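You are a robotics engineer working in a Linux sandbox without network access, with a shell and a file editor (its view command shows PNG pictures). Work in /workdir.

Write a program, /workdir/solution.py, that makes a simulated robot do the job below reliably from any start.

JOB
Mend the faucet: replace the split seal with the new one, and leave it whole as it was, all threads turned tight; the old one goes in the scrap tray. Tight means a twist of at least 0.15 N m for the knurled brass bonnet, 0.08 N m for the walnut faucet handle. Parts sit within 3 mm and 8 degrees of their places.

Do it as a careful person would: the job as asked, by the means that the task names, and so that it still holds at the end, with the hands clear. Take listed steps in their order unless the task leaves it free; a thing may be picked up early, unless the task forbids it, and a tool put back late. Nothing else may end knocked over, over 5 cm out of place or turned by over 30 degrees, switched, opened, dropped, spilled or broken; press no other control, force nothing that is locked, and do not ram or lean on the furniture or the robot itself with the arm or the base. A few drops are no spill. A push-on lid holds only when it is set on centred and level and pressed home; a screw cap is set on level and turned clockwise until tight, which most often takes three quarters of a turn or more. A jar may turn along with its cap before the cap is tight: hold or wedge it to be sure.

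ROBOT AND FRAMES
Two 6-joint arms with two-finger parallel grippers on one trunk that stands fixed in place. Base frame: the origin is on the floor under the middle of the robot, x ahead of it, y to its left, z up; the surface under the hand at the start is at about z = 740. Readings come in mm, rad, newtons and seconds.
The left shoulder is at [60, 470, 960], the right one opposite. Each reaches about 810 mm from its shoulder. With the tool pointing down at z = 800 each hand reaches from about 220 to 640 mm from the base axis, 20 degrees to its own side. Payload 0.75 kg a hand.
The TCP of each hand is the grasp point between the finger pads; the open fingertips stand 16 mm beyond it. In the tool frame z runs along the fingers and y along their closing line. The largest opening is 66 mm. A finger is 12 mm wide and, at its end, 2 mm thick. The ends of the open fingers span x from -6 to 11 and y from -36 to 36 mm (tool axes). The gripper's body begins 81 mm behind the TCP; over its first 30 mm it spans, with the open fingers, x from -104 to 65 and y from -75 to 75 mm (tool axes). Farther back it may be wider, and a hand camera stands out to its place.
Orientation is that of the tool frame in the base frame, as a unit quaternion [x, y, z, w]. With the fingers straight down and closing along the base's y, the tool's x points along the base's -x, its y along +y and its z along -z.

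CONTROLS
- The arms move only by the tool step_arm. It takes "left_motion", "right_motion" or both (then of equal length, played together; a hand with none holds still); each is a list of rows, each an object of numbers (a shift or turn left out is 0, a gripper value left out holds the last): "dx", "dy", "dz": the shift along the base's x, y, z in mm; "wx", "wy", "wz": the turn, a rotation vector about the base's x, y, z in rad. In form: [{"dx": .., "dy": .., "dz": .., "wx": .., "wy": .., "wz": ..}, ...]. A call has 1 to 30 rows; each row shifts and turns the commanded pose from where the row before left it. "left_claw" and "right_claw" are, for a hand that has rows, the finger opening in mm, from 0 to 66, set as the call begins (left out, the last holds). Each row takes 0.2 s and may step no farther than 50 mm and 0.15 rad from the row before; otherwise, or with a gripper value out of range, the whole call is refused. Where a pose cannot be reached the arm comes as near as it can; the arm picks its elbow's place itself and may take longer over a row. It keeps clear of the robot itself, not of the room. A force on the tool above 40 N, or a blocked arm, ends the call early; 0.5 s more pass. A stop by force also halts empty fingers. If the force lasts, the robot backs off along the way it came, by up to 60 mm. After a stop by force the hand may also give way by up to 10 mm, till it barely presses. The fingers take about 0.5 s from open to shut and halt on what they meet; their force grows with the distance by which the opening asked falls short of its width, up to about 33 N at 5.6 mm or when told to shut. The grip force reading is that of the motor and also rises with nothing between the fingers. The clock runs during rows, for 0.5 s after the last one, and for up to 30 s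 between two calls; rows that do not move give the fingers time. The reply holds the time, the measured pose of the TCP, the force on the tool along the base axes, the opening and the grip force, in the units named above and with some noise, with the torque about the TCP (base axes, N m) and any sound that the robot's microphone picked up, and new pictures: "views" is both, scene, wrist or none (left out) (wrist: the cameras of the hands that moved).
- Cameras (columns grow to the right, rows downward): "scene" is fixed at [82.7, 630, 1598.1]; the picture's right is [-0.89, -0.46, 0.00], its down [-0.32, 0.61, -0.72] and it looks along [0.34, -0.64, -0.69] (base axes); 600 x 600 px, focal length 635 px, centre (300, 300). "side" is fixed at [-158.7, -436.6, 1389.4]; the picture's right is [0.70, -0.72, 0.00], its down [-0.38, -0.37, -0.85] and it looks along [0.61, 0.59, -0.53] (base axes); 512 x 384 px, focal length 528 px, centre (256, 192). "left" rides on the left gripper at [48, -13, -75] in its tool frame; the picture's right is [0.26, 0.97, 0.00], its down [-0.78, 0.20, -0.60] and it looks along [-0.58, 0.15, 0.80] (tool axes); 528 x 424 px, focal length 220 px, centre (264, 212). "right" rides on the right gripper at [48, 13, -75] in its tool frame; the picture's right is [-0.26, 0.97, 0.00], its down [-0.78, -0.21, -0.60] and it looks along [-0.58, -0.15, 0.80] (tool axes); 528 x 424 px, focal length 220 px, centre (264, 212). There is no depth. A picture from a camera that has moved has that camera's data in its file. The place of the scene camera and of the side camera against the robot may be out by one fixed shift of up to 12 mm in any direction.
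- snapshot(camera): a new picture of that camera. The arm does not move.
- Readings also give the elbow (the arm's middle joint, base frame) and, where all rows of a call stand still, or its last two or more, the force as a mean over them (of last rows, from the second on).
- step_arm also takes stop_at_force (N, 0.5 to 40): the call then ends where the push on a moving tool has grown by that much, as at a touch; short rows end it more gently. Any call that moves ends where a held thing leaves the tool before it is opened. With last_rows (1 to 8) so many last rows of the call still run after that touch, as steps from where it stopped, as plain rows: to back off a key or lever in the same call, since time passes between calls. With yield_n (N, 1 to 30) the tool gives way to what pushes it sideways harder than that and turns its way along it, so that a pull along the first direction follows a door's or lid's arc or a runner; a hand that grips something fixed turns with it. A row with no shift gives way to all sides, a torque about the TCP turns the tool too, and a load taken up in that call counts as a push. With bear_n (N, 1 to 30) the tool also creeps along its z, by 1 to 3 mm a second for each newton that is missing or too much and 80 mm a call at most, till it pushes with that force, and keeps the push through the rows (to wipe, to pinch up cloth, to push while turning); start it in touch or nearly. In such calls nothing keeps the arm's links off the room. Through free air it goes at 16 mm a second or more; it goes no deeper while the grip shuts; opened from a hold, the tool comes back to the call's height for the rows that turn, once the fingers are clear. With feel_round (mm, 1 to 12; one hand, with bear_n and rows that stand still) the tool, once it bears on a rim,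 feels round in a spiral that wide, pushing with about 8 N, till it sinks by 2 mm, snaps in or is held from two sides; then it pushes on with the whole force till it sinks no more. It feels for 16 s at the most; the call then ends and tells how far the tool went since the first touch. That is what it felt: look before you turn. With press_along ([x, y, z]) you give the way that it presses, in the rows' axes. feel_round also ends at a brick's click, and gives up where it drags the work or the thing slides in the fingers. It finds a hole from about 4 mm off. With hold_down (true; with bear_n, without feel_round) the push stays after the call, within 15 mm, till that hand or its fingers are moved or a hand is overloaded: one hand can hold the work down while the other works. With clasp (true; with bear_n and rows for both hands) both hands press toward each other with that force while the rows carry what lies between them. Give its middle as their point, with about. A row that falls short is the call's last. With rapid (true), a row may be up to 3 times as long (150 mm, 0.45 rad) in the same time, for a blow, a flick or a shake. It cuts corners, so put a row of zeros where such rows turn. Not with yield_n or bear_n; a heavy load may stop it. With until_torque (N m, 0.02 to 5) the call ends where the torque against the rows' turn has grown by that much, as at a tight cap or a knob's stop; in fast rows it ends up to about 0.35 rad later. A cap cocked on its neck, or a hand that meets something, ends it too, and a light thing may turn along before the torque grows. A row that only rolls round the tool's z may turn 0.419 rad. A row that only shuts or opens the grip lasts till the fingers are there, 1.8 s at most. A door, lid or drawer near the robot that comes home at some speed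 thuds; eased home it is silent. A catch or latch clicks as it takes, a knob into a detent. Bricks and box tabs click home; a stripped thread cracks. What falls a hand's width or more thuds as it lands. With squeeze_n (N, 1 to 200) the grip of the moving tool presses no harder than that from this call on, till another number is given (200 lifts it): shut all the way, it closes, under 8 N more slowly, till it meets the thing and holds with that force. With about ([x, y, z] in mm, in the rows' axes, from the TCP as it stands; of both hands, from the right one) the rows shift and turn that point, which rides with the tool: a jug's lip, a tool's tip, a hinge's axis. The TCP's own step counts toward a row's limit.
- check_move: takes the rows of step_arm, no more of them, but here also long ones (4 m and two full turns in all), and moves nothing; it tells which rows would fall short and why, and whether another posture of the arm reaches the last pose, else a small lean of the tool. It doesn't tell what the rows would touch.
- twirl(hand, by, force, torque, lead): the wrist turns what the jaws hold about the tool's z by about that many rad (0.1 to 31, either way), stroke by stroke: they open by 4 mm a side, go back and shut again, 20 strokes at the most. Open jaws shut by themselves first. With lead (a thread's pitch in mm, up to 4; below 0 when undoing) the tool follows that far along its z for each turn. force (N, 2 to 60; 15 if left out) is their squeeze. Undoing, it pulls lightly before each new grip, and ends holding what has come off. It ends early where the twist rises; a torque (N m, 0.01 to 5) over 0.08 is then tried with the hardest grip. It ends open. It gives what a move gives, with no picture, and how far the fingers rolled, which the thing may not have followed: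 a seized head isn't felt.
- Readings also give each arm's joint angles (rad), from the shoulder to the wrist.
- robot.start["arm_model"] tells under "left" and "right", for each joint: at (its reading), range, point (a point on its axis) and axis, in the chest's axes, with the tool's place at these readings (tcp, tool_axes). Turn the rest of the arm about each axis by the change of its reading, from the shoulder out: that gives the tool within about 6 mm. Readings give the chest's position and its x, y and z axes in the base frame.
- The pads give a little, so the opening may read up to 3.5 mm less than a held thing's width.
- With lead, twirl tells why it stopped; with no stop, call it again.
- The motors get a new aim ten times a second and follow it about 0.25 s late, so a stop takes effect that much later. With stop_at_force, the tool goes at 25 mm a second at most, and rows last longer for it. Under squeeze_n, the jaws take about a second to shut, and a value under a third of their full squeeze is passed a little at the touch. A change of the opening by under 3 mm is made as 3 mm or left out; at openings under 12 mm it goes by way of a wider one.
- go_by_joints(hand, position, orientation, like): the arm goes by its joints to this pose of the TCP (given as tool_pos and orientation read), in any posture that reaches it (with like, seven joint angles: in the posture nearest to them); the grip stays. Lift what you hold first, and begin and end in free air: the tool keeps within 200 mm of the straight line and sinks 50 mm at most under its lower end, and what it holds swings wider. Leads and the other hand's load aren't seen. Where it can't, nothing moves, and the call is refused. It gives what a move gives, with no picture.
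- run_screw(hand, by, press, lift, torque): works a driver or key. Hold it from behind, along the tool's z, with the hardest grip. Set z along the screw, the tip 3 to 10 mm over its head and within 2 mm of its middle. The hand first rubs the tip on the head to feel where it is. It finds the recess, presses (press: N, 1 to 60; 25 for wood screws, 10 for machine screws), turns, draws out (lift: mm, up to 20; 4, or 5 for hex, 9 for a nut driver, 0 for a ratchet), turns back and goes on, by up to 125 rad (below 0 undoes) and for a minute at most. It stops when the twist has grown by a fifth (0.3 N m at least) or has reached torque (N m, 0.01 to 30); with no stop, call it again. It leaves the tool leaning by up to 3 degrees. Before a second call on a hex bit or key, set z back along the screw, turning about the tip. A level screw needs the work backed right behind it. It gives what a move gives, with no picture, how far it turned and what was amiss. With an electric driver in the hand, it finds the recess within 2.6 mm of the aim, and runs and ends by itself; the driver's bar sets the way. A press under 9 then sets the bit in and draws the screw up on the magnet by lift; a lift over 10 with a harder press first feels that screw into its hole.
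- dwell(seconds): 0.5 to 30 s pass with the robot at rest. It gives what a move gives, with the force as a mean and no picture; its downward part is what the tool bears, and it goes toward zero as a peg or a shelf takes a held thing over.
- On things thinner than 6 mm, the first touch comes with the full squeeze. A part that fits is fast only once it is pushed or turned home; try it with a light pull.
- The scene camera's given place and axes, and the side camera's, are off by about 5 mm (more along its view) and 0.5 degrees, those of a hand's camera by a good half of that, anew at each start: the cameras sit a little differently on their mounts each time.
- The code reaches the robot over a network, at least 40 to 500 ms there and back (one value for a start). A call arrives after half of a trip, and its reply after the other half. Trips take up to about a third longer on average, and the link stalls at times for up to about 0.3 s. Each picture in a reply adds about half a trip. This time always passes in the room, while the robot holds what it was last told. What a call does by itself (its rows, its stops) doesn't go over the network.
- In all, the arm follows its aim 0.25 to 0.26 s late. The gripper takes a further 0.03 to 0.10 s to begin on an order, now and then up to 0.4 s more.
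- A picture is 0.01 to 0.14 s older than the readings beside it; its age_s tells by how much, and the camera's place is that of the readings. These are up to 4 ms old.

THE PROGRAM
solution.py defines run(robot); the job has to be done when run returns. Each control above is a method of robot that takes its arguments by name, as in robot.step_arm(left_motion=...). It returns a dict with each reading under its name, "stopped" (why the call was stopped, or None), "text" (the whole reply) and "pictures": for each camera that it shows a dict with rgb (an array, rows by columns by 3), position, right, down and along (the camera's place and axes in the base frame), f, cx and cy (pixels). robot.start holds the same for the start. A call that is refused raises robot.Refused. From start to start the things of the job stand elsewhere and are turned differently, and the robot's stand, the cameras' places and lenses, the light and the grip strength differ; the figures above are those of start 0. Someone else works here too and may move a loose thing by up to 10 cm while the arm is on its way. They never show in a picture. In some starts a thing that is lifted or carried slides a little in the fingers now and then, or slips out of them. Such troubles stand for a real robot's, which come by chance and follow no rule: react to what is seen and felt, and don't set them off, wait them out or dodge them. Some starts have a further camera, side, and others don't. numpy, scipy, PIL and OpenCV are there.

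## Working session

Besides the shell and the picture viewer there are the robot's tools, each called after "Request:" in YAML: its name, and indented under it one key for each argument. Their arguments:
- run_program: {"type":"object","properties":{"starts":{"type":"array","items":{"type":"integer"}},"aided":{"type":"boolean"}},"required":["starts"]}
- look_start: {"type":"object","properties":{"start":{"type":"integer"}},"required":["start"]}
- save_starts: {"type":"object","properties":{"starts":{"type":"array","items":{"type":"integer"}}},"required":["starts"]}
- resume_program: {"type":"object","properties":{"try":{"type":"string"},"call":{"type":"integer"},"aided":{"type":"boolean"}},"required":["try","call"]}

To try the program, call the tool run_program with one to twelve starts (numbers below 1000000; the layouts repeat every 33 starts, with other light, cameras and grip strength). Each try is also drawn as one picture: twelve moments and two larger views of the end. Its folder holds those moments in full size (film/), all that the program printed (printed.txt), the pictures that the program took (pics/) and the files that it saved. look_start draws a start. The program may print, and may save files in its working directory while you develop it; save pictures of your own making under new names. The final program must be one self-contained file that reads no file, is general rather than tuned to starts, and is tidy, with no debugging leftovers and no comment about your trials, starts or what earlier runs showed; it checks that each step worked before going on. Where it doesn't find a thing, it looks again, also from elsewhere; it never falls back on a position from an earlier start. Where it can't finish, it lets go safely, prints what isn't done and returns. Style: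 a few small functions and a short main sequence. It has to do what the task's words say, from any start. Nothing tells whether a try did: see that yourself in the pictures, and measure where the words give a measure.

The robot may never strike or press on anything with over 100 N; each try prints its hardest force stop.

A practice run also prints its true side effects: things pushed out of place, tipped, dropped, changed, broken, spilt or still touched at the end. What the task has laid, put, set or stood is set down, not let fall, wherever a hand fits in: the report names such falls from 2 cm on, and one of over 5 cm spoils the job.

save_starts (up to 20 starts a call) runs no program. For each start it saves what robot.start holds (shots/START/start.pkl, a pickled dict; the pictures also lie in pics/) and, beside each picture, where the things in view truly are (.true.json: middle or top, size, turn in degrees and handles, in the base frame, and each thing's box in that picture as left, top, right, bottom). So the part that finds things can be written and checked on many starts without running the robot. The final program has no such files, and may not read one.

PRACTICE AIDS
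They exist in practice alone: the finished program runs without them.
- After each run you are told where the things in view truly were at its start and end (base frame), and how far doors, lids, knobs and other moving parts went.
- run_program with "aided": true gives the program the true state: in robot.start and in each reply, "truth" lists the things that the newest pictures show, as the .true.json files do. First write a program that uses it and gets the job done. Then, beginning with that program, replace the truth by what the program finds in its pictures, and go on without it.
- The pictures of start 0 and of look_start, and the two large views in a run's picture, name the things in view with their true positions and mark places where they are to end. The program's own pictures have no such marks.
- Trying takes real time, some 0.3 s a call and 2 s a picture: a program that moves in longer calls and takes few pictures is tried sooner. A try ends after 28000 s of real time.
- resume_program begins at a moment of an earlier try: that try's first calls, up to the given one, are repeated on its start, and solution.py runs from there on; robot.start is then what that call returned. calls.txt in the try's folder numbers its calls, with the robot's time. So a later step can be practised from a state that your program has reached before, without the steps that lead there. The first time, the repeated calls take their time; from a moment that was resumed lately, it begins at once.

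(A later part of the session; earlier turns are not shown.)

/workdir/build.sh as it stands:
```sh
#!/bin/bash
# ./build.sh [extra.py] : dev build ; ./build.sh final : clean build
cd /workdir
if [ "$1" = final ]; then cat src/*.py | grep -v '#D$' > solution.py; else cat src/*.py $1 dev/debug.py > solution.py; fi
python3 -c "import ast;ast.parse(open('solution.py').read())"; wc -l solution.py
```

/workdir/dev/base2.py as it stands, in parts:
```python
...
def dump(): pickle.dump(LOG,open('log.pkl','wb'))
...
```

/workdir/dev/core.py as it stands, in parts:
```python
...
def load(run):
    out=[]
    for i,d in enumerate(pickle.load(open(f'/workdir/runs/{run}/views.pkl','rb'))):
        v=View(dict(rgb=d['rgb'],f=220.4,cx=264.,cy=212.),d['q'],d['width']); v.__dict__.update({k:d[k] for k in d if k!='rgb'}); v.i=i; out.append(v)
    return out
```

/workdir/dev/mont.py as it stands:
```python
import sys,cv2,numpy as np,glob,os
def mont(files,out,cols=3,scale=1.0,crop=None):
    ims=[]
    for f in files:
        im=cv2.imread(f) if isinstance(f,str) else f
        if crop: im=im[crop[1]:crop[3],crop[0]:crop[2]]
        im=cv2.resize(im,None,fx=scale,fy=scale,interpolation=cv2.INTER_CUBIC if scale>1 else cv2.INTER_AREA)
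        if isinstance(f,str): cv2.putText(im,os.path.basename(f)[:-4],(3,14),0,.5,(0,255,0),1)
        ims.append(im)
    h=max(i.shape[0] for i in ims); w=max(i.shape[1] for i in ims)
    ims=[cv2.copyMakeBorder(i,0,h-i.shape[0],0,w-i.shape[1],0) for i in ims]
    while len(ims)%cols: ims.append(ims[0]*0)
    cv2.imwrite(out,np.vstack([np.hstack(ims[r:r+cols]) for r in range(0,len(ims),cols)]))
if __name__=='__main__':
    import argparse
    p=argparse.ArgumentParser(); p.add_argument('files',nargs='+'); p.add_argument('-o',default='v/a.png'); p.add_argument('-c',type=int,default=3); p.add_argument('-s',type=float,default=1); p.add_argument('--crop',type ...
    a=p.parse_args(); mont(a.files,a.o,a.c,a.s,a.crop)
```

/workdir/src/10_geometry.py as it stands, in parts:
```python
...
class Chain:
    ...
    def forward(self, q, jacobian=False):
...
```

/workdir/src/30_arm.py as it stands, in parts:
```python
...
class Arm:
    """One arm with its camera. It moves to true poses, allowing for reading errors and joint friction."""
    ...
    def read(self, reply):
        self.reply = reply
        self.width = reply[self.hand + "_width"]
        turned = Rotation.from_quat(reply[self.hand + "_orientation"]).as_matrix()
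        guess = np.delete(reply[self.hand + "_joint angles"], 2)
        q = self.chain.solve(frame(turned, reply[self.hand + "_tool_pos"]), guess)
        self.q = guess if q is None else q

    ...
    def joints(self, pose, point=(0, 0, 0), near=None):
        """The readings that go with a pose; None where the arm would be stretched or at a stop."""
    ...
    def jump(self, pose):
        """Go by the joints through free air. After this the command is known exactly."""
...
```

```bash
cd /workdir && cat > dev/an11.py <<'E'
from core import *
st=pickle.load(open('shots/3/start.pkl','rb'))
class R: start=st
a=Arm(R,'left'); q0=a.joints(np.array([400,100,280,0,0.])); print(q0)
o=pickle.load(open('runs/014_start3/out.pkl','rb'))
for t,d,q,F,T in o[:75]+o[185:205]+o[250:265]:
    J=a.chain.forward(q0+q*1e-3,True)[1]; J[:3]/=1000
    print(t,d[0],np.round(d-q,1),J.T@np.r_[F,T])
E
python3 dev/an11.py
```

```text
[ 0.83  0.54  0.93  0.    1.68 -0.  ]
x -30.0 [  3.6 -34.9  -3.5  -5.6  -7.5  -0.8] [-0.01  2.35  0.89  0.09 -0.41  0.01]
up0 -30.0 [  3.7 -35.4  -2.   -5.6  -8.5  -0.6] [-0.02  2.06  0.12  0.1  -0.98  0.02]
up0 -29.0 [  3.7 -35.4   0.7  -2.   -7.1  -0.3] [-0.08 -0.16 -3.64 -0.02 -3.33 -0.03]
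up0 -28.0 [  3.  -32.6  -1.7   1.   -5.3  -0.9] [-0.51  1.92  0.99 -0.13 -0.36 -0.02]
up0 -27.0 [  1.1 -31.8  -0.1   2.1  -4.8  -2.7] [-0.23  1.26 -1.05 -0.02 -1.92 -0.03]
up0 -26.0 [  2.  -30.   -0.3   1.2  -2.6  -2. ] [ 0.13 -0.7  -3.42 -0.08 -3.02 -0.01]
up0 -25.0 [  3.3 -29.2  -0.7   1.5  -1.9  -0.8] [ 0.   -0.91 -4.37 -0.14 -3.64  0.02]
up0 -24.0 [  4.1 -31.    3.3  -0.5  -8.5  -0.3] [-0.04  1.56  1.19 -0.1   0.1  -0.06]
up0 -23.0 [  3.8 -25.9  -3.    2.   -0.5  -0.5] [-0.25 -0.69 -3.28 -0.2  -2.84 -0.01]
up0 -22.0 [  3.8 -26.3  -7.7   2.6   1.1  -0.6] [ 0.13 -1.2  -4.55 -0.11 -3.59 -0.03]
up0 -21.0 [  4.8 -25.3  -8.1  -1.3  -3.    4.3] [ 0.06  2.3   2.34 -0.02  0.77  0.05]
up0 -20.0 [  5.5 -23.6  -8.2  -0.3  -1.6   5. ] [-0.07  0.46 -1.06 -0.1  -1.3   0.07]
up0 -19.0 [  3.6 -22.3  -7.7   0.7  -0.4   7.6] [-0.2  -0.57 -2.72 -0.19 -2.15 -0.03]
up0 -18.0 [  2.6 -20.8  -7.6   1.8   0.9   4. ] [ 0.05  1.74  1.69 -0.04  0.43  0.02]
up0 -17.0 [  1.9 -20.7  -7.1   2.    1.4   3.2] [-0.17 -1.72 -3.62 -0.23 -2.44  0.02]
up0 -16.0 [  1.4 -18.7  -7.8   3.    3.1   5.3] [ 0.09 -1.54 -3.59 -0.06 -2.43 -0.01]
up0 -15.0 [  2.9 -18.2  -7.8  -1.7  -2.9   3.6] [ 0.26  2.22  3.41  0.05  1.87 -0.01]
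up0 -14.0 [  3.  -17.3  -6.3  -0.7  -2.3   3.8] [-0.21 -0.54 -1.14 -0.23 -0.81 -0.05]
up0 -13.0 [  3.2 -16.3  -5.6   0.4  -1.    3.9] [-0.18 -1.49 -3.15 -0.19 -2.03  0.01]
up0 -12.0 [  2.5 -15.4  -7.3  -2.   -0.1   2.9] [-0.13  0.18  0.3  -0.1  -0.04  0.01]
up0 -11.0 [  2.1 -12.4  -9.7  -1.    2.3   2.5] [-0.68 -0.68 -1.08 -0.37 -0.63 -0.01]
up0 -10.0 [  2.  -11.5  -8.5  -0.    3.2   2.4] [-0.08 -0.67 -1.14 -0.13 -0.7  -0.04]
up0 -9.0 [ -1.1 -11.9  -5.5   2.1   0.9   2. ] [-0.49  1.13  2.37 -0.09  1.44 -0.04]
up0 -8.0 [ -0.8 -10.6  -5.    3.1   2.1   2.3] [-0.11 -1.14 -1.58  0.04 -0.84 -0.03]
up0 -7.0 [ 0.9 -9.8 -4.7 -2.8 -1.8  3.3] [ 0.13  0.99  3.94 -0.03  3.09  0.01]
up0 -6.0 [ 1.6 -8.8 -3.7 -1.8 -0.8  4. ] [ 0.01 -0.86 -0.18  0.09  0.53 -0.03]
up0 -5.0 [ 0.3 -6.9 -4.9  1.1  0.7  4.7] [-0.37 -0.02  1.98 -0.13  1.74 -0.02]
up0 -4.0 [ 0.4 -5.9 -4.2  2.1  2.   4.9] [ 0.04 -1.06 -0.09  0.05  0.51 -0.03]
up0 -3.0 [-1.1 -5.  -3.6  3.1  3.6  3.4] [ 0.11 -1.87 -1.39  0.07 -0.13 -0.  ]
up0 -2.0 [  0.1 -14.   -0.9   0.6  -5.3   2.4] [-0.33  1.28  3.43 -0.24  2.48  0.  ]
up0 -1.0 [  0.1 -12.8  -0.3   1.5  -4.1   2.4] [-0.14 -1.3  -0.6  -0.16  0.36  0.  ]
up0 0.0 [  0.6 -11.8   0.4   2.5  -2.8   2.8] [-0.54 -1.07 -0.1  -0.33  0.68 -0.02]
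up0 1.0 [-0.  -9.5 -6.3  2.9 -1.8  4. ] [-0.44  1.86  4.7  -0.14  3.29 -0.05]
up0 2.0 [ -0.2 -11.4  -0.3   3.1  -4.6   3.7] [-0.    1.1   3.25  0.01  2.4  -0.02]
up0 3.0 [ -0.6 -10.6   1.    4.1  -3.7   3.3] [-0.43 -0.83  0.82 -0.14  1.38 -0.  ]
up0 4.0 [ -0.3 -12.    0.6   0.7  -3.6   1.3] [ 0.35 -1.39 -1.59 -0.   -0.6   0.01]
up0 5.0 [  0.8 -10.6   0.6   1.8  -2.    2.5] [ 0.34 -1.89 -1.98  0.04 -0.7   0.01]
up0 6.0 [-0.2 -9.5 -1.9  3.8 -0.2  4.2] [-0.62  1.02  3.12 -0.21  2.26 -0.05]
up0 7.0 [ 0.  -9.6  0.2  3.9 -1.1  3.5] [-0.08 -1.14 -1.09  0.05 -0.32  0.02]
up0 8.0 [ 0.5 -7.5  0.3 -1.4  0.3  4.2] [ 0.23 -0.82 -0.04  0.02  0.3  -0.02]
up0 9.0 [ 1.2 -6.4 -5.7  0.8  1.1  5. ] [-0.61 -0.34  0.81 -0.16  0.82  0.  ]
up0 10.0 [ 2.1 -5.  -5.3  1.8  2.3  5.9] [ 0.12 -1.14 -0.44  0.12  0.16 -0.05]
up0 11.0 [ 1.1 -3.6 -5.   2.7  3.7  4.9] [-0.18 -2.01 -1.38 -0.02 -0.09 -0.07]
up0 12.0 [  2.5 -10.7  -3.5   3.4  -3.    6.3] [-0.41  1.44  4.1  -0.19  2.95  0.02]
up0 13.0 [  2.6 -10.5  -0.4   2.6  -2.5   6.2] [-0.21 -1.86 -2.24 -0.2  -0.85 -0.03]
up0 14.0 [  2.1 -10.   -1.1   2.7  -5.5   3. ] [ 0.08  1.16  3.59  0.05  2.58 -0.04]
up0 15.0 [ 1.  -8.2 -2.1  3.6 -3.2  1.9] [-0.64 -0.49  1.24 -0.21  1.51 -0.02]
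up0 16.0 [  1.4 -12.2   1.7   0.3  -4.8   4.5] [ 0.06  1.04  3.53 -0.08  2.6  -0.01]
up0 17.0 [  3.7 -11.2  -0.8  -0.3  -4.    6.7] [ 0.14 -1.51 -1.84 -0.02 -0.65 -0.02]
up0 18.0 [  3.4 -11.   -5.    0.7  -1.3   3.8] [-0.05  1.75  4.45 -0.03  3.07  0.  ]
up0 19.0 [  3.  -12.2  -2.    2.7  -2.8   6.1] [ 0.21  0.19  1.5   0.15  1.29 -0.03]
up0 20.0 [  1.9 -10.5  -2.2   3.6  -1.3   5. ] [ 0.37 -0.61  0.48  0.21  0.9  -0.03]
up0 21.0 [  3.6 -11.1  -1.4  -1.6  -2.2   6.1] [-0.03  0.17  2.01 -0.14  1.77 -0.02]
up0 22.0 [  4.6 -10.1  -0.4  -0.6  -1.2   7.1] [-0.27 -0.41  1.04 -0.26  1.23  0.  ]
up0 23.0 [  3.2 -10.6  -1.    0.4  -1.5   5.8] [-0.19  0.99  3.28 -0.08  2.36 -0.03]
up0 24.0 [ 1.6 -9.1 -0.3  1.2 -0.7  4.1] [ 0.42 -0.87 -0.4   0.2   0.09 -0.01]
up0 25.0 [ 2.7 -8.  -1.5 -3.2  0.5  4.7] [ 0.07 -0.84 -0.29 -0.03  0.18  0.  ]
up0 26.0 [ 2.5 -5.8 -2.5  0.4  3.3  4.8] [ 0.36 -0.64  0.84  0.2   0.94 -0.02]
up0 27.0 [  2.6 -12.2  -1.4   1.7  -1.9   5.8] [-0.27  1.25  3.74 -0.19  2.65 -0.02]
up0 28.0 [  3.9 -11.5   0.1   1.9  -2.8   7. ] [-0.18 -0.47  0.5  -0.16  0.84 -0.03]
up0 29.0 [  3.8 -10.    0.2   2.9  -1.4   8.7] [-0.05 -1.95 -0.66 -0.05  0.74 -0.02]
up0 30.0 [  4.6 -10.3  -1.9  -1.5   2.    9.2] [ 0.5  -0.57  0.94  0.11  1.16  0.  ]
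down0 30.0 [  4.6 -10.3  -1.9  -1.5   2.    9.2] [ 0.04 -0.71  0.75 -0.06  1.05  0.02]
down0 29.0 [  3.5 -11.6  -2.3  -2.5   0.8   8. ] [ 0.02  0.25  2.38 -0.11  1.88  0.03]
down0 28.0 [  2.3 -13.3  -2.5  -1.7  -1.2   7. ] [ 0.12 -0.63 -0.09  0.11  0.32 -0.05]
down0 27.0 [  1.5 -14.7  -0.8  -2.7  -4.5   6.1] [-0.21  1.78  4.38 -0.05  2.93 -0.  ]
down0 26.0 [  0.1 -14.7  -1.9  -0.2  -3.6   5.1] [-0.1  -0.17  1.    0.07  1.3  -0.  ]
down0 25.0 [ -0.7 -16.7  -1.3  -1.2  -5.3   4.2] [-0.   -0.76 -0.4   0.09  0.26  0.02]
down0 24.0 [  0.1 -16.4  -3.4  -3.   -3.9   5. ] [ 0.04  1.54  4.12  0.05  2.91 -0.02]
down0 23.0 [ -0.7 -18.7  -1.   -1.3  -6.    4.4] [0.33 1.55 3.79 0.19 2.72 0.02]
down0 22.0 [ -1.5 -20.   -1.5  -2.2  -7.2   3.6] [0.36 1.54 3.7  0.23 2.62 0.01]
down0 21.0 [ -1.5 -19.4   2.9  -0.6  -9.7   3.8] [ 0.11 -0.01  1.    0.11  1.06  0.02]
down0 20.0 [ -1.9 -20.3   1.7  -1.6 -10.7   3.3] [0.38 0.64 1.56 0.27 1.16 0.03]
down0 19.0 [ -0.4 -21.9  -2.1  -0.8  -0.1   4.4] [ 0.28 -1.67 -3.24  0.09 -1.93  0.02]
down0 18.0 [ -1.4 -23.   -3.3  -1.8  -0.9   4.2] [ 0.14  0.61 -0.07 -0.02 -0.55 -0.02]
down1 -30.0 [ -2.2 -36.   -5.6  -1.7  -5.9  -3.6] [ 0.57  1.77 -0.07  0.32 -1.27  0.05]
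fastup -10.0 [-3.8 -2.5 -9.7  1.4  3.5 -0.6] [ 0.13  0.15  2.06 -0.02  1.73  0.  ]
fastup -9.0 [ 4.1 -5.2  2.2 -1.4 -1.1  6.9] [ 0.14 -1.77 -0.99 -0.03 -0.17  0.02]
fastup -8.0 [-1.  -6.4 -1.8  4.4  2.8  2.3] [-0.24 -1.73 -0.87 -0.18 -0.02  0.01]
fastup -7.0 [ 1.5 -2.5 -9.9 -3.3  5.1  5.7] [ 0.26 -1.54 -0.87  0.02 -0.07 -0.  ]
fastup -6.0 [ -4.2 -13.3  -1.1   2.7   1.3   0.6] [-0.56  0.3   2.21 -0.31  1.8   0.01]
fastup -5.0 [ 0.8 -3.3 -4.2  0.6  5.4  5.2] [-0.14 -1.73 -1.02 -0.18 -0.22 -0.02]
fastup -4.0 [  1.    5.5 -20.4   1.8  11.3   8. ] [ 0.01 -1.57 -0.87 -0.05 -0.04  0.  ]
fastup -3.0 [ 1.1 -3.4 -8.7 -0.6  8.6  5.1] [-0.23 -1.4  -0.32 -0.18  0.28  0.04]
fastup -2.0 [ -0.4  -2.1 -14.5   2.7   6.4   3.9] [ 0.37 -1.92 -1.58  0.03 -0.39  0.01]
fastup -1.0 [  2.3  -2.1 -10.2  -1.    9.3   8.7] [-0.23 -1.8  -0.94 -0.15 -0.09  0.01]
fastup 0.0 [  1.   -0.  -20.8   1.3  13.7   4.9] [-0.3  -1.12 -0.7  -0.24 -0.07 -0.02]
fastup 1.0 [ -1.7  -3.2 -10.3   5.7  12.3   2.6] [ 0.13 -1.68 -1.17 -0.09 -0.26  0.  ]
fastup 2.0 [-2.6  1.1 -8.9  0.8  1.2  1.1] [-0.05 -2.01 -1.38 -0.13 -0.4   0.01]
fastup 3.0 [ -0.5   3.6 -16.9  -0.9   8.6   1.1] [-0.37 -0.59  0.6  -0.21  0.68  0.07]
fastup 4.0 [-1.4 -9.9  9.2  4.8 -5.2  0.7] [ 0.29 -2.06 -1.25  0.05 -0.25  0.01]
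fastup 5.0 [ 1.2 -3.2 -7.7  2.4  5.2  4.8] [ 0.17 -1.74 -1.15 -0.   -0.23  0.  ]
fastup 6.0 [  1.1 -10.1   1.8   2.6   3.7   7.2] [-0.1  -0.83  0.47 -0.13  0.73 -0.05]
fastup 7.0 [  2.4 -11.3   7.6  -1.    2.    3.6] [ 0.23 -2.19 -1.04  0.11  0.06 -0.  ]
fastup 8.0 [ -1.2  -0.9 -15.5   2.   12.4   0.3] [ 0.37 -0.94  0.4   0.12  0.75 -0.02]
dither -8.0 [ -0.5 -22.5 -14.3   0.7   2.6   4.1] [ 0.21 -0.48 -2.77 -0.04 -2.32 -0.05]
dither -7.0 [  1.3 -19.7  -9.3  -4.1   4.6   5.4] [-0.32 -1.03 -2.68 -0.09 -1.98  0.04]
dither -6.0 [ -1.6 -23.  -14.9   0.3   4.1   2.8] [ 0.08  1.74  0.84 -0.04 -0.23  0.01]
dither -5.0 [ -0.9 -15.5  -8.7  -1.9   1.3   1.4] [-0.16 -0.24 -0.7  -0.13 -0.49  0.03]
dither -4.0 [ -1.7 -17.4 -18.3  -0.2   2.4   0.6] [-0.54  0.67  0.48 -0.3   0.29  0.  ]
dither -3.0 [ -0.4 -14.6  -5.3  -2.3  -2.5   1.6] [ 0.08 -0.64 -1.47 -0.02 -0.84 -0.02]
dither -2.0 [ -1.8 -22.9  -6.   -1.9   3.2   2. ] [ 0.03 -1.21 -3.75  0.05 -2.74  0.03]
dither -1.0 [ -1.5 -22.9 -17.9  -1.3   7.3  -2.1] [-0.2   2.32  1.55 -0.14 -0.06  0.02]
dither 0.0 [ -2.6 -20.3 -12.7   2.3   3.6  -0.4] [ 0.31  1.57  1.06  0.13 -0.07  0.01]
dither 1.0 [ -1.  -20.4 -22.4   0.1   9.1   0.9] [ 0.2   1.83  0.84 -0.02 -0.35 -0.04]
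dither 2.0 [  2.6 -20.6  -5.   -0.6  -4.3   7. ] [ 0.34  1.84  3.03  0.03  1.65 -0.01]
dither 3.0 [ -0.7 -19.8 -14.1   0.5   2.5   3.7] [-0.33  1.93  2.71 -0.21  1.32  0.03]
dither 4.0 [  0.6 -18.1 -20.1   1.7   5.3   5. ] [-0.1   1.63  1.53  0.03  0.37 -0.03]
dither 5.0 [ -0.3 -18.2 -12.3  -1.9   0.4   3.7] [ 0.1   0.41 -0.2  -0.05 -0.43  0.02]
dither 6.0 [  0.7 -20.5 -12.1  -2.5   1.9   4.5] [0.23 1.19 1.49 0.02 0.56 0.06]
```

```bash
cd /workdir && python3 - <<'E'
import pickle,numpy as np
np.set_printoptions(precision=1,suppress=True,linewidth=200)
o=pickle.load(open('runs/010_start24/out.pkl','rb'))
q0=o[0][1]
for x in o[1:92]:
    if x[0] in('j0','j1','j5'): print(x[0],((x[1]-q0)*1e3)[[0,1,3,4,5,6]],((x[2]-q0)*1e3)[[0,1,3,4,5,6]],x[3],x[4])
E
```

```text
j0 [18.  0.  0.  0.  0.  0.] [15.7  5.9  7.8  2.7 -0.6  2.2] [1.5, -1.3, 3.9] [0.19, 0.07, -0.02]
j0 [15.  0.  0.  0.  0.  0.] [15.7  5.9  7.8  2.7 -0.6  0.2] [0.8, -0.6, 5.0] [0.21, 0.07, 0.0]
j0 [12.  0.  0.  0.  0.  0.] [15.7  5.9  7.8  2.7 -0.6 -0.8] [0.3, -1.1, 3.3] [0.2, 0.05, -0.03]
j0 [9. 0. 0. 0. 0. 0.] [10.7  5.9  7.8  2.7 -0.6 -4.8] [0.1, -0.3, 2.4] [0.21, 0.02, -0.02]
j0 [6. 0. 0. 0. 0. 0.] [ 8.7  7.9  7.8  3.7  2.4 -4.8] [-8.0, 9.0, -2.9] [-0.27, -0.24, -0.05]
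j0 [3. 0. 0. 0. 0. 0.] [ 3.7  9.9  7.8  3.7  2.4 -4.8] [-8.0, 9.4, -2.5] [-0.19, -0.3, -0.01]
j0 [0. 0. 0. 0. 0. 0.] [ 3.7  9.9  7.8 -2.3  2.4  0.2] [-3.2, 4.0, 0.4] [0.04, 0.13, -0.01]
j0 [-3.  0.  0.  0.  0.  0.] [ 1.7  9.9  7.8 -2.3  2.4  0.2] [-3.2, 4.0, 2.0] [0.07, 0.09, -0.01]
j0 [-6.  0.  0.  0.  0.  0.] [-3.3  9.9  7.8 -1.3  2.4  0.2] [-6.7, 7.2, -1.8] [0.04, -0.12, -0.01]
j0 [-9.  0.  0.  0.  0.  0.] [-5.3  9.9  7.8 -1.3  2.4  0.2] [-4.5, 4.4, -0.6] [0.04, -0.11, 0.01]
j0 [-12.   0.   0.   0.   0.   0.] [-8.3  9.9  7.8  0.7  2.4 -2.8] [-5.1, 5.3, -0.4] [0.04, -0.09, 0.04]
j0 [-9.  0.  0.  0.  0.  0.] [-8.3  9.9  7.8  0.7  2.4 -2.8] [-4.1, 4.6, -0.7] [0.05, -0.02, 0.0]
j0 [-6.  0.  0.  0.  0.  0.] [-8.3  9.9  7.8  0.7  2.4 -2.8] [-2.4, 3.4, 1.6] [0.08, 0.0, 0.0]
j0 [-3.  0.  0.  0.  0.  0.] [-5.3  9.9  7.8  0.7  2.4  0.2] [-6.5, 9.8, -2.0] [-0.06, -0.05, -0.03]
j0 [0. 0. 0. 0. 0. 0.] [-5.3  9.9  7.8  2.7  2.4 -2.8] [-8.1, 8.6, -2.3] [-0.03, -0.15, 0.04]
j0 [3. 0. 0. 0. 0. 0.] [-1.3  9.9  7.8  2.7  2.4 -2.8] [-6.1, 7.5, -1.5] [-0.02, -0.09, 0.01]
j0 [6. 0. 0. 0. 0. 0.] [1.7 9.9 7.8 2.7 2.4 0.2] [-6.6, 8.3, -1.4] [-0.04, -0.04, -0.02]
j0 [0. 0. 0. 0. 0. 0.] [ 1.7  9.9  7.8  2.7  2.4 -0.8] [-4.8, 4.6, 0.0] [0.05, -0.06, -0.03]
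j1 [ 0. 48.  0.  0.  0.  0.] [ 1.7 52.9  7.8  2.7  2.4 -0.8] [-3.9, 4.4, 2.2] [0.22, 0.34, 0.02]
j1 [ 0. 40.  0.  0.  0.  0.] [ 1.7 52.9  4.8  2.7  8.4 -0.8] [-10.7, 11.5, -5.0] [-0.32, -0.21, 0.02]
j1 [ 0. 32.  0.  0.  0.  0.] [ 1.7 52.9  4.8 -1.3  4.4 -0.8] [5.8, -6.2, 1.7] [0.21, 0.32, 0.0]
j1 [ 0. 24.  0.  0.  0.  0.] [ 1.7 52.9  4.8  2.7  4.4 -2.8] [0.9, -1.0, -3.8] [-0.15, -0.26, 0.01]
j1 [ 0. 16.  0.  0.  0.  0.] [ 1.7 52.9  4.8  2.7  4.4 -2.8] [7.7, -7.9, -3.7] [-0.07, 0.1, 0.0]
j1 [0. 8. 0. 0. 0. 0.] [ 1.7 45.9  4.8  2.7  4.4 -2.8] [6.2, -8.6, -2.8] [0.05, 0.16, -0.04]
j1 [0. 0. 0. 0. 0. 0.] [-0.3 33.9  4.8  2.7  4.4 -2.8] [11.1, -12.1, 0.6] [0.15, 0.23, -0.02]
j1 [ 0. -8.  0.  0.  0.  0.] [-0.3 23.9  5.8  2.7  1.4 -2.8] [13.6, -15.6, 2.6] [0.22, 0.29, 0.0]
j1 [  0. -16.   0.   0.   0.   0.] [-0.3 17.9  5.8  0.7  1.4 -2.8] [10.2, -11.8, -0.7] [-0.09, 0.03, -0.01]
j1 [  0. -24.   0.   0.   0.   0.] [-0.3 10.9  5.8  0.7  1.4 -2.8] [7.1, -8.8, -2.2] [-0.34, -0.16, -0.02]
j1 [  0. -32.   0.   0.   0.   0.] [-0.3 -3.1  5.8 -1.3 -0.6 -2.8] [13.7, -14.0, 2.2] [0.25, 0.3, -0.04]
j1 [  0. -24.   0.   0.   0.   0.] [-0.3 -3.1  7.8  2.7 -0.6 -4.8] [2.6, -4.3, -1.4] [-0.16, -0.29, 0.04]
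j1 [  0. -16.   0.   0.   0.   0.] [-0.3 -3.1  9.8  2.7 -4.6 -4.8] [7.7, -9.5, 4.6] [0.29, 0.21, -0.02]
j1 [ 0. -8.  0.  0.  0.  0.] [-0.3 -1.1  9.8  2.7  2.4 -4.8] [-8.4, 9.3, -4.1] [-0.2, -0.3, 0.02]
j1 [0. 0. 0. 0. 0. 0.] [-0.3  3.9  9.8  2.7 -2.6 -4.8] [-6.1, 5.7, -1.9] [-0.15, -0.25, 0.04]
j1 [0. 8. 0. 0. 0. 0.] [-0.3  7.9  9.8  3.7 -2.6 -4.8] [-1.5, 0.3, 3.7] [0.13, 0.03, 0.01]
j1 [ 0. 16.  0.  0.  0.  0.] [-0.3 21.9  9.8  3.7 -0.6 -4.8] [-4.7, 5.2, 0.2] [-0.01, -0.04, 0.0]
j1 [0. 0. 0. 0. 0. 0.] [-0.3 21.9  9.8  0.7 -0.6 -4.8] [0.0, -0.9, -2.2] [-0.34, -0.15, -0.01]
j5 [ 0.  0.  0.  0. 30.  0.] [-0.3 21.9  9.8  0.7 27.4  2.2] [-3.9, 3.6, -5.0] [-0.23, -0.36, 0.03]
j5 [ 0.  0.  0.  0. 25.  0.] [-0.3 21.9  9.8 -1.3 27.4  2.2] [1.2, -0.9, 1.0] [0.18, 0.31, 0.01]
j5 [ 0.  0.  0.  0. 20.  0.] [-0.3 21.9  7.8 -1.3 27.4  2.2] [-5.1, 6.0, -5.1] [-0.15, -0.01, -0.05]
j5 [ 0.  0.  0.  0. 15.  0.] [-0.3 21.9  5.8 -2.3 16.4  2.2] [3.7, -2.6, 0.0] [0.24, 0.31, -0.02]
j5 [ 0.  0.  0.  0. 10.  0.] [-0.3 21.9  5.8 -2.3 16.4  2.2] [-0.6, 0.1, -2.4] [0.08, 0.17, -0.03]
j5 [0. 0. 0. 0. 5. 0.] [-0.3 21.9  5.8  2.7  6.4  2.2] [7.3, -5.9, 2.7] [0.34, 0.21, 0.03]
j5 [0. 0. 0. 0. 0. 0.] [-0.3 21.9  5.8  2.7  4.4  2.2] [-3.8, 4.2, -2.9] [0.08, -0.06, 0.03]
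j5 [ 0.  0.  0.  0. -5.  0.] [-0.3 21.9  5.8  0.7  1.4  2.2] [-5.4, 5.8, -4.5] [-0.11, 0.03, -0.01]
j5 [  0.   0.   0.   0. -10.   0.] [ -0.3  21.9   5.8  -1.3 -11.6   0.2] [9.0, -8.8, 3.2] [0.18, 0.31, 0.02]
j5 [  0.   0.   0.   0. -15.   0.] [ -0.3  21.9   5.8  -1.3 -11.6   0.2] [4.3, -4.4, 1.6] [0.19, 0.28, 0.01]
j5 [  0.   0.   0.   0. -20.   0.] [ -0.3  21.9   5.8  -1.3 -11.6   2.2] [-2.5, 3.1, -2.4] [0.02, 0.1, 0.02]
j5 [  0.   0.   0.   0. -15.   0.] [ -0.3  21.9   5.8  -1.3 -11.6   2.2] [-2.0, 2.9, -1.8] [-0.02, 0.16, -0.01]
j5 [  0.   0.   0.   0. -10.   0.] [ -0.3  21.9   5.8  -1.3 -11.6   0.2] [4.2, -4.8, 0.8] [0.23, 0.23, 0.04]
j5 [ 0.  0.  0.  0. -5.  0.] [-0.3 21.9  5.8  0.7 -9.6  0.2] [7.7, -9.5, 2.6] [-0.04, -0.11, -0.02]
j5 [0. 0. 0. 0. 0. 0.] [-0.3 21.9  5.8 -2.3 -4.6  2.2] [4.3, -3.5, -0.5] [-0.32, -0.16, -0.02]
j5 [0. 0. 0. 0. 5. 0.] [-0.3 21.9  5.8 -1.3  6.4  2.2] [-0.3, -0.5, -1.8] [-0.1, -0.19, -0.01]
j5 [ 0.  0.  0.  0. 10.  0.] [-0.3 21.9  5.8 -1.3  6.4  2.2] [3.4, -4.9, 0.5] [-0.02, -0.1, 0.02]
j5 [0. 0. 0. 0. 0. 0.] [-0.3 21.9  5.8  0.7  2.4  2.2] [3.1, -3.1, 0.9] [0.31, 0.16, 0.01]
```

```bash
cd /workdir && cat > dev/e9.py <<'E'
def run(robot):
    a=Arm(robot,'left'); out=[]
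    a.jump([400,100,280,0,0]); q0=a.aim.copy(); T0=a.chain.forward(q0)
    def do(rows,tag):
        a.read(robot.step_arm(left_motion=rows)); out.append((tag,(a.q-q0)*1e3,(np.delete(a.reply['left_joint angles'],2)-q0)*1e3,a.reply['left_tool_pos']-T0[:3,3],a.reply['left_ft_force'],a.reply['left_wrist_torque']))
    Z=[dict(dx=0.)]
    for i in range(3): do(Z*2,'zero')
    for i in range(6): do([dict(dx=.01*(-1)**i)]+Z*2,'tiny')
    for i in range(14): do([dict(dx=.1,dy=-.1)]+Z*2,'ramp')
    do([dict(dx=-1.4,dy=1.4)]+Z*2,'back')
    for i in range(8): do([dict(wx=.001,wy=.001)]+Z*2,'rot')
    do([dict(wx=-.008,wy=-.008)]+Z*2,'back')
    for i in range(6): do([dict(dz=20.)]+Z*2+[dict(dz=-20.)]+Z*2,'repz')
    for i in range(6): do([dict(dz=20.)]+Z*2+[dict(dz=-2.)]*10+Z*2,'repzs')
    for i in range(6): do([dict(dx=-10.,dy=10.)]+Z*2+[dict(dx=10.,dy=-10.)]+Z*2,'repr')
    for i in range(6): do([dict(dx=-10.,dy=10.)]+Z*2+[dict(dx=1.,dy=-1.)]*10+Z*2,'reprs')
    _pk.dump(out,open('out.pkl','wb'))
E
./build.sh dev/e9.py
```

```text
701 solution.py
```

Request:
run_program:
  starts: [3]
  aided: true

```text
start 3: the program ran to its end; ended at 116 s after 58 calls; force stops 0; side effects: none; picture: runs/015_start3/film.png
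truly, at the start (base frame, mm): new seal middle [279.0, -37.0, 744.0], turned -103.0 degrees; knurled brass bonnet middle [370.0, 60.0, 845.0], turned -90.0 degrees; walnut faucet handle middle [370.0, 60.0, 908.0], turned -90.0 degrees; scrap top [371.0, -173.0, 744.0], turned 35.0 degrees; scrap tray middle [371.0, -173.0, 753.0], turned 35.0 degrees; leaflet middle [585.0, 152.0, 873.0], turned -86.0 degrees; peg board middle [328.0, 342.0, 751.0], turned -110.0 degrees
truly, at the end (base frame, mm): new seal middle [279.0, -37.0, 744.0], turned -103.0 degrees; knurled brass bonnet middle [370.0, 60.0, 845.0], turned -90.0 degrees; walnut faucet handle middle [370.0, 60.0, 908.0], turned -90.0 degrees; scrap top [371.0, -173.0, 744.0], turned 35.0 degrees; leaflet middle [585.0, 152.0, 873.0], turned -86.0 degrees; scrap tray middle [371.0, -173.0, 753.0], turned 35.0 degrees; peg board middle [328.0, 342.0, 751.0], turned -110.0 degrees
cpu 0 s, 0 views
```

```bash
cd /workdir; python3 - <<'E'
import pickle,numpy as np
np.set_printoptions(precision=1,suppress=True,linewidth=200)
for x in pickle.load(open('runs/015_start3/out.pkl','rb')): print(*x)
E
```

```text
zero [-1.6  0.6 17.5  2.  -3.7  5.5] [-1.9  1.9 17.4  1.9 -2.8  3.7] [-1.2  1.9 -5.5] [-6.8, 7.8, -0.8] [0.31, 0.22, 0.03]
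zero [-1.6  0.6 17.5  2.  -3.7  5.5] [-1.9  1.9 17.4  1.9 -2.8  3.7] [-1.2  1.9 -5.5] [-7.7, 8.7, -0.4] [0.3, 0.28, 0.01]
zero [-1.6  0.6 17.5  2.  -3.7  5.5] [-1.9  1.9 17.4  1.9 -2.8  3.7] [-1.2  1.9 -5.5] [-7.3, 7.5, -0.7] [0.3, 0.24, 0.03]
tiny [-1.6  0.6 17.5  2.  -3.7  5.5] [-1.9  1.9 17.4  1.9 -2.8  3.7] [-1.2  1.9 -5.5] [-7.3, 7.5, -0.6] [0.31, 0.19, 0.03]
tiny [-1.6  0.6 17.5  2.  -3.7  5.5] [-1.9  1.9 17.4  1.9 -2.8  3.7] [-1.2  1.9 -5.5] [-6.2, 8.0, -0.5] [0.3, 0.22, 0.02]
tiny [-1.6  0.6 17.5  2.  -3.7  5.5] [-1.9  1.9 17.4  1.9 -2.8  3.7] [-1.2  1.9 -5.5] [-7.4, 7.5, -1.0] [0.31, 0.26, 0.01]
tiny [-1.6  0.6 17.5  2.  -3.7  5.5] [-1.9  1.9 17.4  1.9 -2.8  3.7] [-1.2  1.9 -5.5] [-7.0, 8.3, -1.5] [0.29, 0.25, 0.07]
tiny [-1.6  0.6 17.5  2.  -3.7  5.5] [-1.9  1.9 17.4  1.9 -2.8  3.7] [-1.2  1.9 -5.5] [-7.8, 8.0, -0.7] [0.27, 0.2, 0.05]
tiny [-1.6  0.6 17.5  2.  -3.7  5.5] [-1.9  1.9 17.4  1.9 -2.8  3.7] [-1.2  1.9 -5.5] [-7.2, 8.3, -0.3] [0.28, 0.23, 0.01]
ramp [-1.6  0.6 17.5  2.  -3.7  5.5] [-1.9  1.9 17.4  1.9 -2.8  3.7] [-1.2  1.9 -5.5] [-6.7, 8.0, -0.6] [0.28, 0.21, 0.04]
ramp [-1.6  0.6 17.5  2.  -3.7  5.5] [-1.9  1.9 17.4  1.9 -2.8  3.7] [-1.2  1.9 -5.5] [-7.6, 7.1, -1.5] [0.3, 0.21, 0.02]
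ramp [-2.4  4.3 14.3  2.8 -2.3  0.4] [-1.9  2.9 17.4  1.9 -3.8  0.7] [-0.7  1.7 -6.4] [-6.9, 6.4, 0.3] [0.33, 0.19, 0.01]
ramp [-2.5  3.9 14.9  2.8 -2.6  0.3] [-1.9  2.9 17.4  1.9 -3.8  0.7] [-0.7  1.8 -6.4] [-5.5, 5.5, 0.2] [0.28, 0.23, 0.04]
ramp [-1.7  7.2 14.1  0.9 -4.2  0.9] [-1.9  6.9 15.4  1.9 -3.8  0.7] [-0.3  1.3 -7.8] [-11.3, 13.3, -3.6] [0.1, -0.03, 0.01]
ramp [-1.7  7.2 14.1  0.9 -4.2  0.9] [-1.9  6.9 15.4  1.9 -3.8  0.7] [-0.3  1.3 -7.8] [-11.0, 12.6, -4.8] [0.04, 0.01, 0.06]
ramp [-1.7  7.2 14.1  0.9 -4.2  0.9] [-1.9  6.9 15.4  1.9 -3.8  0.7] [-0.3  1.3 -7.8] [-11.7, 12.4, -4.7] [0.08, 0.01, 0.03]
ramp [-1.7  7.2 14.1  0.9 -4.2  0.9] [-1.9  6.9 15.4  1.9 -3.8  0.7] [-0.3  1.3 -7.8] [-11.2, 12.4, -4.4] [0.09, 0.03, 0.01]
ramp [-1.7  7.2 14.1  0.9 -4.2  0.9] [-1.9  6.9 15.4  1.9 -3.8  0.7] [-0.3  1.3 -7.8] [-9.3, 11.0, -3.2] [0.05, -0.04, -0.01]
ramp [-1.7  7.2 14.1  0.9 -4.2  0.9] [-1.9  6.9 15.4  1.9 -3.8  0.7] [-0.3  1.3 -7.8] [-10.3, 10.3, -3.8] [0.06, -0.03, 0.0]
ramp [-1.7  7.2 14.1  0.9 -4.2  0.9] [-1.9  6.9 15.4  1.9 -3.8  0.7] [-0.3  1.3 -7.8] [-9.9, 11.1, -4.8] [0.06, -0.03, 0.0]
ramp [-1.8 10.1  6.4  2.  -2.1  0.9] [-1.9  8.9  8.4  1.9 -3.8  0.7] [ 0.3  0.4 -7. ] [-12.7, 12.7, -6.7] [-0.2, -0.21, 0.04]
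ramp [-1.8 10.1  6.4  2.  -2.1  0.9] [-1.9  8.9  8.4  1.9 -3.8  0.7] [ 0.3  0.4 -7. ] [-12.2, 13.6, -6.1] [-0.18, -0.2, 0.01]
ramp [-1.8 10.1  6.4  2.  -2.1  0.9] [-1.9  8.9  8.4  1.9 -3.8  0.7] [ 0.3  0.4 -7. ] [-12.4, 12.7, -5.9] [-0.17, -0.22, 0.02]
back [-1.9  9.7  7.4  2.  -2.7  0.8] [-1.9  8.9  8.4  1.9 -3.8  0.7] [ 0.3  0.5 -7.1] [4.3, -4.2, 4.8] [0.22, 0.15, 0.01]
rot [-1.9  9.7  7.4  2.  -2.7  0.8] [-1.9  8.9  8.4  1.9 -3.8  0.7] [ 0.3  0.5 -7.1] [4.7, -4.7, 4.5] [0.27, 0.17, -0.01]
rot [-2.   8.8 10.4  2.6  1.5  0.7] [-1.9  9.9  8.4  1.9  2.2  0.7] [-0.7  1.5 -7.5] [-12.1, 13.7, -5.6] [-0.32, -0.22, 0.0]
rot [-2.   8.8 10.4  2.6  1.5  0.7] [-1.9  9.9  8.4  1.9  2.2  0.7] [-0.7  1.5 -7.5] [-12.3, 13.6, -5.0] [-0.31, -0.25, -0.02]
rot [-1.9  9.2  9.8  2.6  1.8  0.9] [-1.9  9.9  8.4  1.9  2.2  0.7] [-0.7  1.4 -7.5] [-12.3, 14.0, -5.5] [-0.28, -0.23, -0.04]
rot [-1.9  9.2  9.8  2.6  1.8  0.9] [-1.9  9.9  8.4  1.9  2.2  0.7] [-0.7  1.4 -7.5] [-12.1, 12.9, -6.3] [-0.3, -0.22, -0.01]
rot [-1.9  9.2  9.8  2.6  1.8  0.9] [-1.9  9.9  8.4  1.9  2.2  0.7] [-0.7  1.4 -7.5] [-12.7, 13.7, -6.7] [-0.33, -0.21, 0.0]
rot [-1.7 19.8 -7.8  2.1 17.6  1. ] [-1.9 20.9 -8.6  1.9 16.2  0.7] [-0.4  1.1 -7.6] [-12.6, 12.8, -6.3] [-0.32, -0.24, 0.0]
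rot [-2.  20.9 -9.6  2.9 20.2  0.8] [-1.9 20.9 -8.6  1.9 18.2  0.7] [-0.5  1.2 -7.6] [-10.3, 11.5, -4.7] [-0.34, -0.24, 0.04]
back [-0.9 19.9 -1.7  2.4  6.9  1.8] [-0.9 20.9 -1.6  1.9  8.2  2.7] [ 0.  -0.  -9.5] [7.1, -7.9, 5.1] [0.35, 0.2, 0.0]
repz [-0.1 21.9 -3.7  2.4  7.   2.6] [-0.9 22.9 -4.6  1.9  8.2  2.7] [ 0.  -0.6 -9.9] [8.2, -8.9, 5.1] [0.3, 0.19, -0.01]
repz [-1.2 26.3 -3.7  2.9  8.9  1.6] [-0.9 23.9  0.4  1.9  6.2  2.7] [  0.2  -0.2 -12.1] [9.9, -11.1, 4.1] [0.32, 0.2, 0.0]
repz [-1.  24.8  2.9  2.9  3.8  1.7] [-0.9 23.9  5.4  1.9  2.2  2.7] [  0.   -0.1 -13.3] [10.7, -11.9, 5.2] [0.32, 0.21, -0.07]
repz [-0.9 25.7 -6.8  2.1 10.7  1.8] [-0.9 23.9 -4.6  1.9  8.2  2.7] [  0.3  -0.3 -10.9] [8.8, -9.5, 5.1] [0.35, 0.15, 0.04]
repz [-1.3 26.5  4.1  1.9  3.6  1.3] [-0.9 23.9  8.4  1.9 -0.8  2.7] [  0.2   0.2 -14.5] [11.6, -13.3, 4.7] [0.33, 0.2, 0.04]
repz [ -0.8  26.3 -13.6   2.4  12.4   2. ] [ -0.9  23.9 -10.6   1.9   9.2   2.7] [ 0.8 -1.  -9.2] [6.2, -7.4, 5.3] [0.34, 0.17, 0.02]
repzs [-0.9 25.1 -4.5  1.3  7.2  1.8] [-0.9 23.9 -3.6  1.9  6.2  0.7] [  0.6  -0.4 -11.3] [9.2, -10.3, 4.5] [0.35, 0.2, -0.04]
repzs [-0.9 23.8  0.8  2.1  5.   1.8] [-0.9 23.9  0.4  1.9  4.2  0.7] [  0.1  -0.1 -12.2] [9.9, -10.8, 5.0] [0.35, 0.18, 0.03]
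repzs [-0.4 25.6 -1.9  1.1  8.5  2.2] [-0.9 23.9  0.4  1.9  6.2  0.7] [  0.   -0.  -12.3] [9.8, -12.0, 5.1] [0.37, 0.18, 0.01]
repzs [-0.7 25.9 -4.7  1.1 11.1  1.9] [-0.9 23.9 -1.6  1.9  9.2  0.7] [  0.1   0.1 -11.6] [6.9, -7.1, 3.1] [0.33, 0.2, 0.04]
repzs [ -0.2  26.1 -10.5   1.3  12.2   2.5] [-0.9 23.9 -6.6  1.9  9.2  0.7] [  0.4  -0.7 -10. ] [8.2, -10.1, 4.8] [0.36, 0.16, -0.01]
repzs [-1.  25.4  3.6  1.9  5.1  1.7] [-0.9 23.9  5.4  1.9  2.2  0.7] [ -0.1   0.3 -13.8] [12.2, -13.2, 5.7] [0.33, 0.22, 0.01]
repr [-0.9 -0.2 24.3  1.  -7.   1.7] [-0.9 -2.1 26.4  1.9 -7.8  0.7] [-1.7  2.2 -7.1] [-12.2, 13.6, -6.5] [-0.22, -0.33, -0.02]
repr [-0.5  6.1 14.6  1.  -3.6  2. ] [-0.9  6.9 15.4  1.9 -3.8  0.7] [-0.9  1.1 -7.4] [-12.5, 14.0, -5.6] [-0.22, -0.28, 0.0]
repr [-0.2  1.4 22.1  1.  -6.5  2.4] [-0.9  1.9 22.4  1.9 -5.8  2.7] [-1.7  1.7 -7.3] [-12.0, 14.3, -6.2] [-0.25, -0.3, -0.02]
repr [ 0.2  3.7 19.7  1.  -6.3  2.8] [-0.9  2.9 21.4  1.9 -5.8  2.7] [-1.5  1.2 -7.7] [-12.7, 13.5, -6.0] [-0.21, -0.32, 0.01]
repr [ 0.1  8.4 12.1  1.  -3.4  2.7] [-0.9  8.9 12.4  1.9 -3.8  2.7] [-0.8  0.5 -7.8] [-12.6, 13.3, -4.9] [-0.22, -0.32, 0.04]
repr [-0.2  7.6 12.1  1.8 -0.8  2.5] [-0.9  6.9 14.4  1.9 -2.8  2.7] [-1.2  0.9 -7.4] [-11.8, 12.8, -6.6] [-0.18, -0.23, -0.01]
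reprs [ 0.1  7.2 12.4  1.  -2.5  2.7] [-0.9  6.9 12.4  1.9 -2.8  2.7] [-1.   0.7 -7.3] [-12.9, 13.2, -6.8] [-0.21, -0.32, 0.04]
reprs [-0.   1.8 21.1  1.  -5.9  2.5] [-0.9  2.9 19.4  1.9 -3.8  2.7] [-1.7  1.6 -7.2] [-11.9, 12.6, -7.0] [-0.24, -0.33, 0.02]
reprs [-0.   1.6 23.1  1.  -7.7  2.5] [-0.9  2.9 21.4  1.9 -5.8  2.7] [-1.7  1.6 -7.7] [-12.1, 13.1, -5.9] [-0.18, -0.32, 0.0]
reprs [ 0.   4.9 16.   1.  -3.8  2.6] [-0.9  6.9 14.4  1.9 -2.8  2.7] [-1.3  1.1 -7.2] [-12.9, 13.2, -6.2] [-0.18, -0.27, 0.03]
reprs [ 0.   5.1 14.   1.  -2.   2.6] [-0.9  6.9 12.4  1.9 -0.8  2.7] [-1.3  1.1 -6.7] [-13.2, 12.0, -5.7] [-0.24, -0.31, 0.03]
reprs [-0.3  8.4  8.7  1.  -0.   2.3] [-0.9  8.9  8.4  1.9  1.2  2.7] [-0.7  0.7 -6.8] [-12.7, 13.5, -5.8] [-0.24, -0.31, 0.02]
```

```bash
cd /workdir
cat > dev/e9.py <<'E'
def run(robot):
    a=Arm(robot,'left'); out=[]
    a.jump([400,100,280,0,0]); a.jump([300,30,150,0,0]); q0=a.aim.copy(); T0=a.chain.forward(q0)
    def rec(tag,d): out.append((tag,d,(np.delete(a.reply['left_joint angles'],2)-q0)*1e3,a.reply['left_tool_pos']-T0[:3,3],a.reply['time_s'],a.reply['left_wrist_torque']))
    def go(d,tag=None):
        q=q0+np.array(d)*1e-3; T=a.chain.forward(q)
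        a.read(robot.go_by_joints(hand='left', position=T[:3, 3].tolist(), like=np.insert(q, 2, 0).tolist(), orientation=Rotation.from_matrix(T[:3, :3]).as_quat().tolist()))
        if tag: rec(tag,d)
    go(-40)
    for k in range(-10,11): go(k,'up')
    for k in range(10,-11,-1): go(k,'down')
    for k in range(6): go(-40); go(0,'rep')
    for k in range(8): go(-40); go(k,'from-')
    for k in range(8): go(40); go(k,'from+')
    print(a.reply['text'][:300])
    _pk.dump(out,open('out.pkl','wb'))
E
./build.sh dev/e9.py
```

```text
700 solution.py
```

Request:
run_program:
  starts: [24]
  aided: true

```text
start 24: the program ran to its end; ended at 97 s after 89 calls; force stops 0; side effects: none; picture: runs/016_start24/film.png
truly, at the start (base frame, mm): new seal middle [388.0, 3.0, 744.0], turned 4.0 degrees; knurled brass bonnet middle [470.0, 60.0, 845.0], turned -90.0 degrees; walnut faucet handle middle [470.0, 60.0, 908.0], turned -90.0 degrees; scrap top [433.0, -97.0, 744.0], turned 88.0 degrees; scrap tray middle [433.0, -97.0, 753.0], turned 88.0 degrees
truly, at the end (base frame, mm): new seal middle [388.0, 3.0, 744.0], turned 4.0 degrees; knurled brass bonnet middle [470.0, 60.0, 845.0], turned -90.0 degrees; walnut faucet handle middle [470.0, 60.0, 908.0], turned -90.0 degrees; scrap top [433.0, -97.0, 744.0], turned 88.0 degrees; scrap tray middle [433.0, -97.0, 753.0], turned 88.0 degrees; peg board middle [507.0, 313.0, 751.0], turned -111.0 degrees
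time_s: 96.9
left_tool_pos: [289.6, 38.7, 862.4]
left_orientation: [0.508, 0.861, 0.016, -0.035]
left_ft_force: [1.6, -4.4, -6.5]
left_wrist_torque: [0.31, 0.24, 0.02]
left_width: 66.1
left_grasp_force: 0.1
left_joint angles: [1.079, 0.625, 0.0, 1.311, 0.009, 1.283, 0.009]
left_elbow: [165.9, 273.0,
cpu 0 s, 0 views
```

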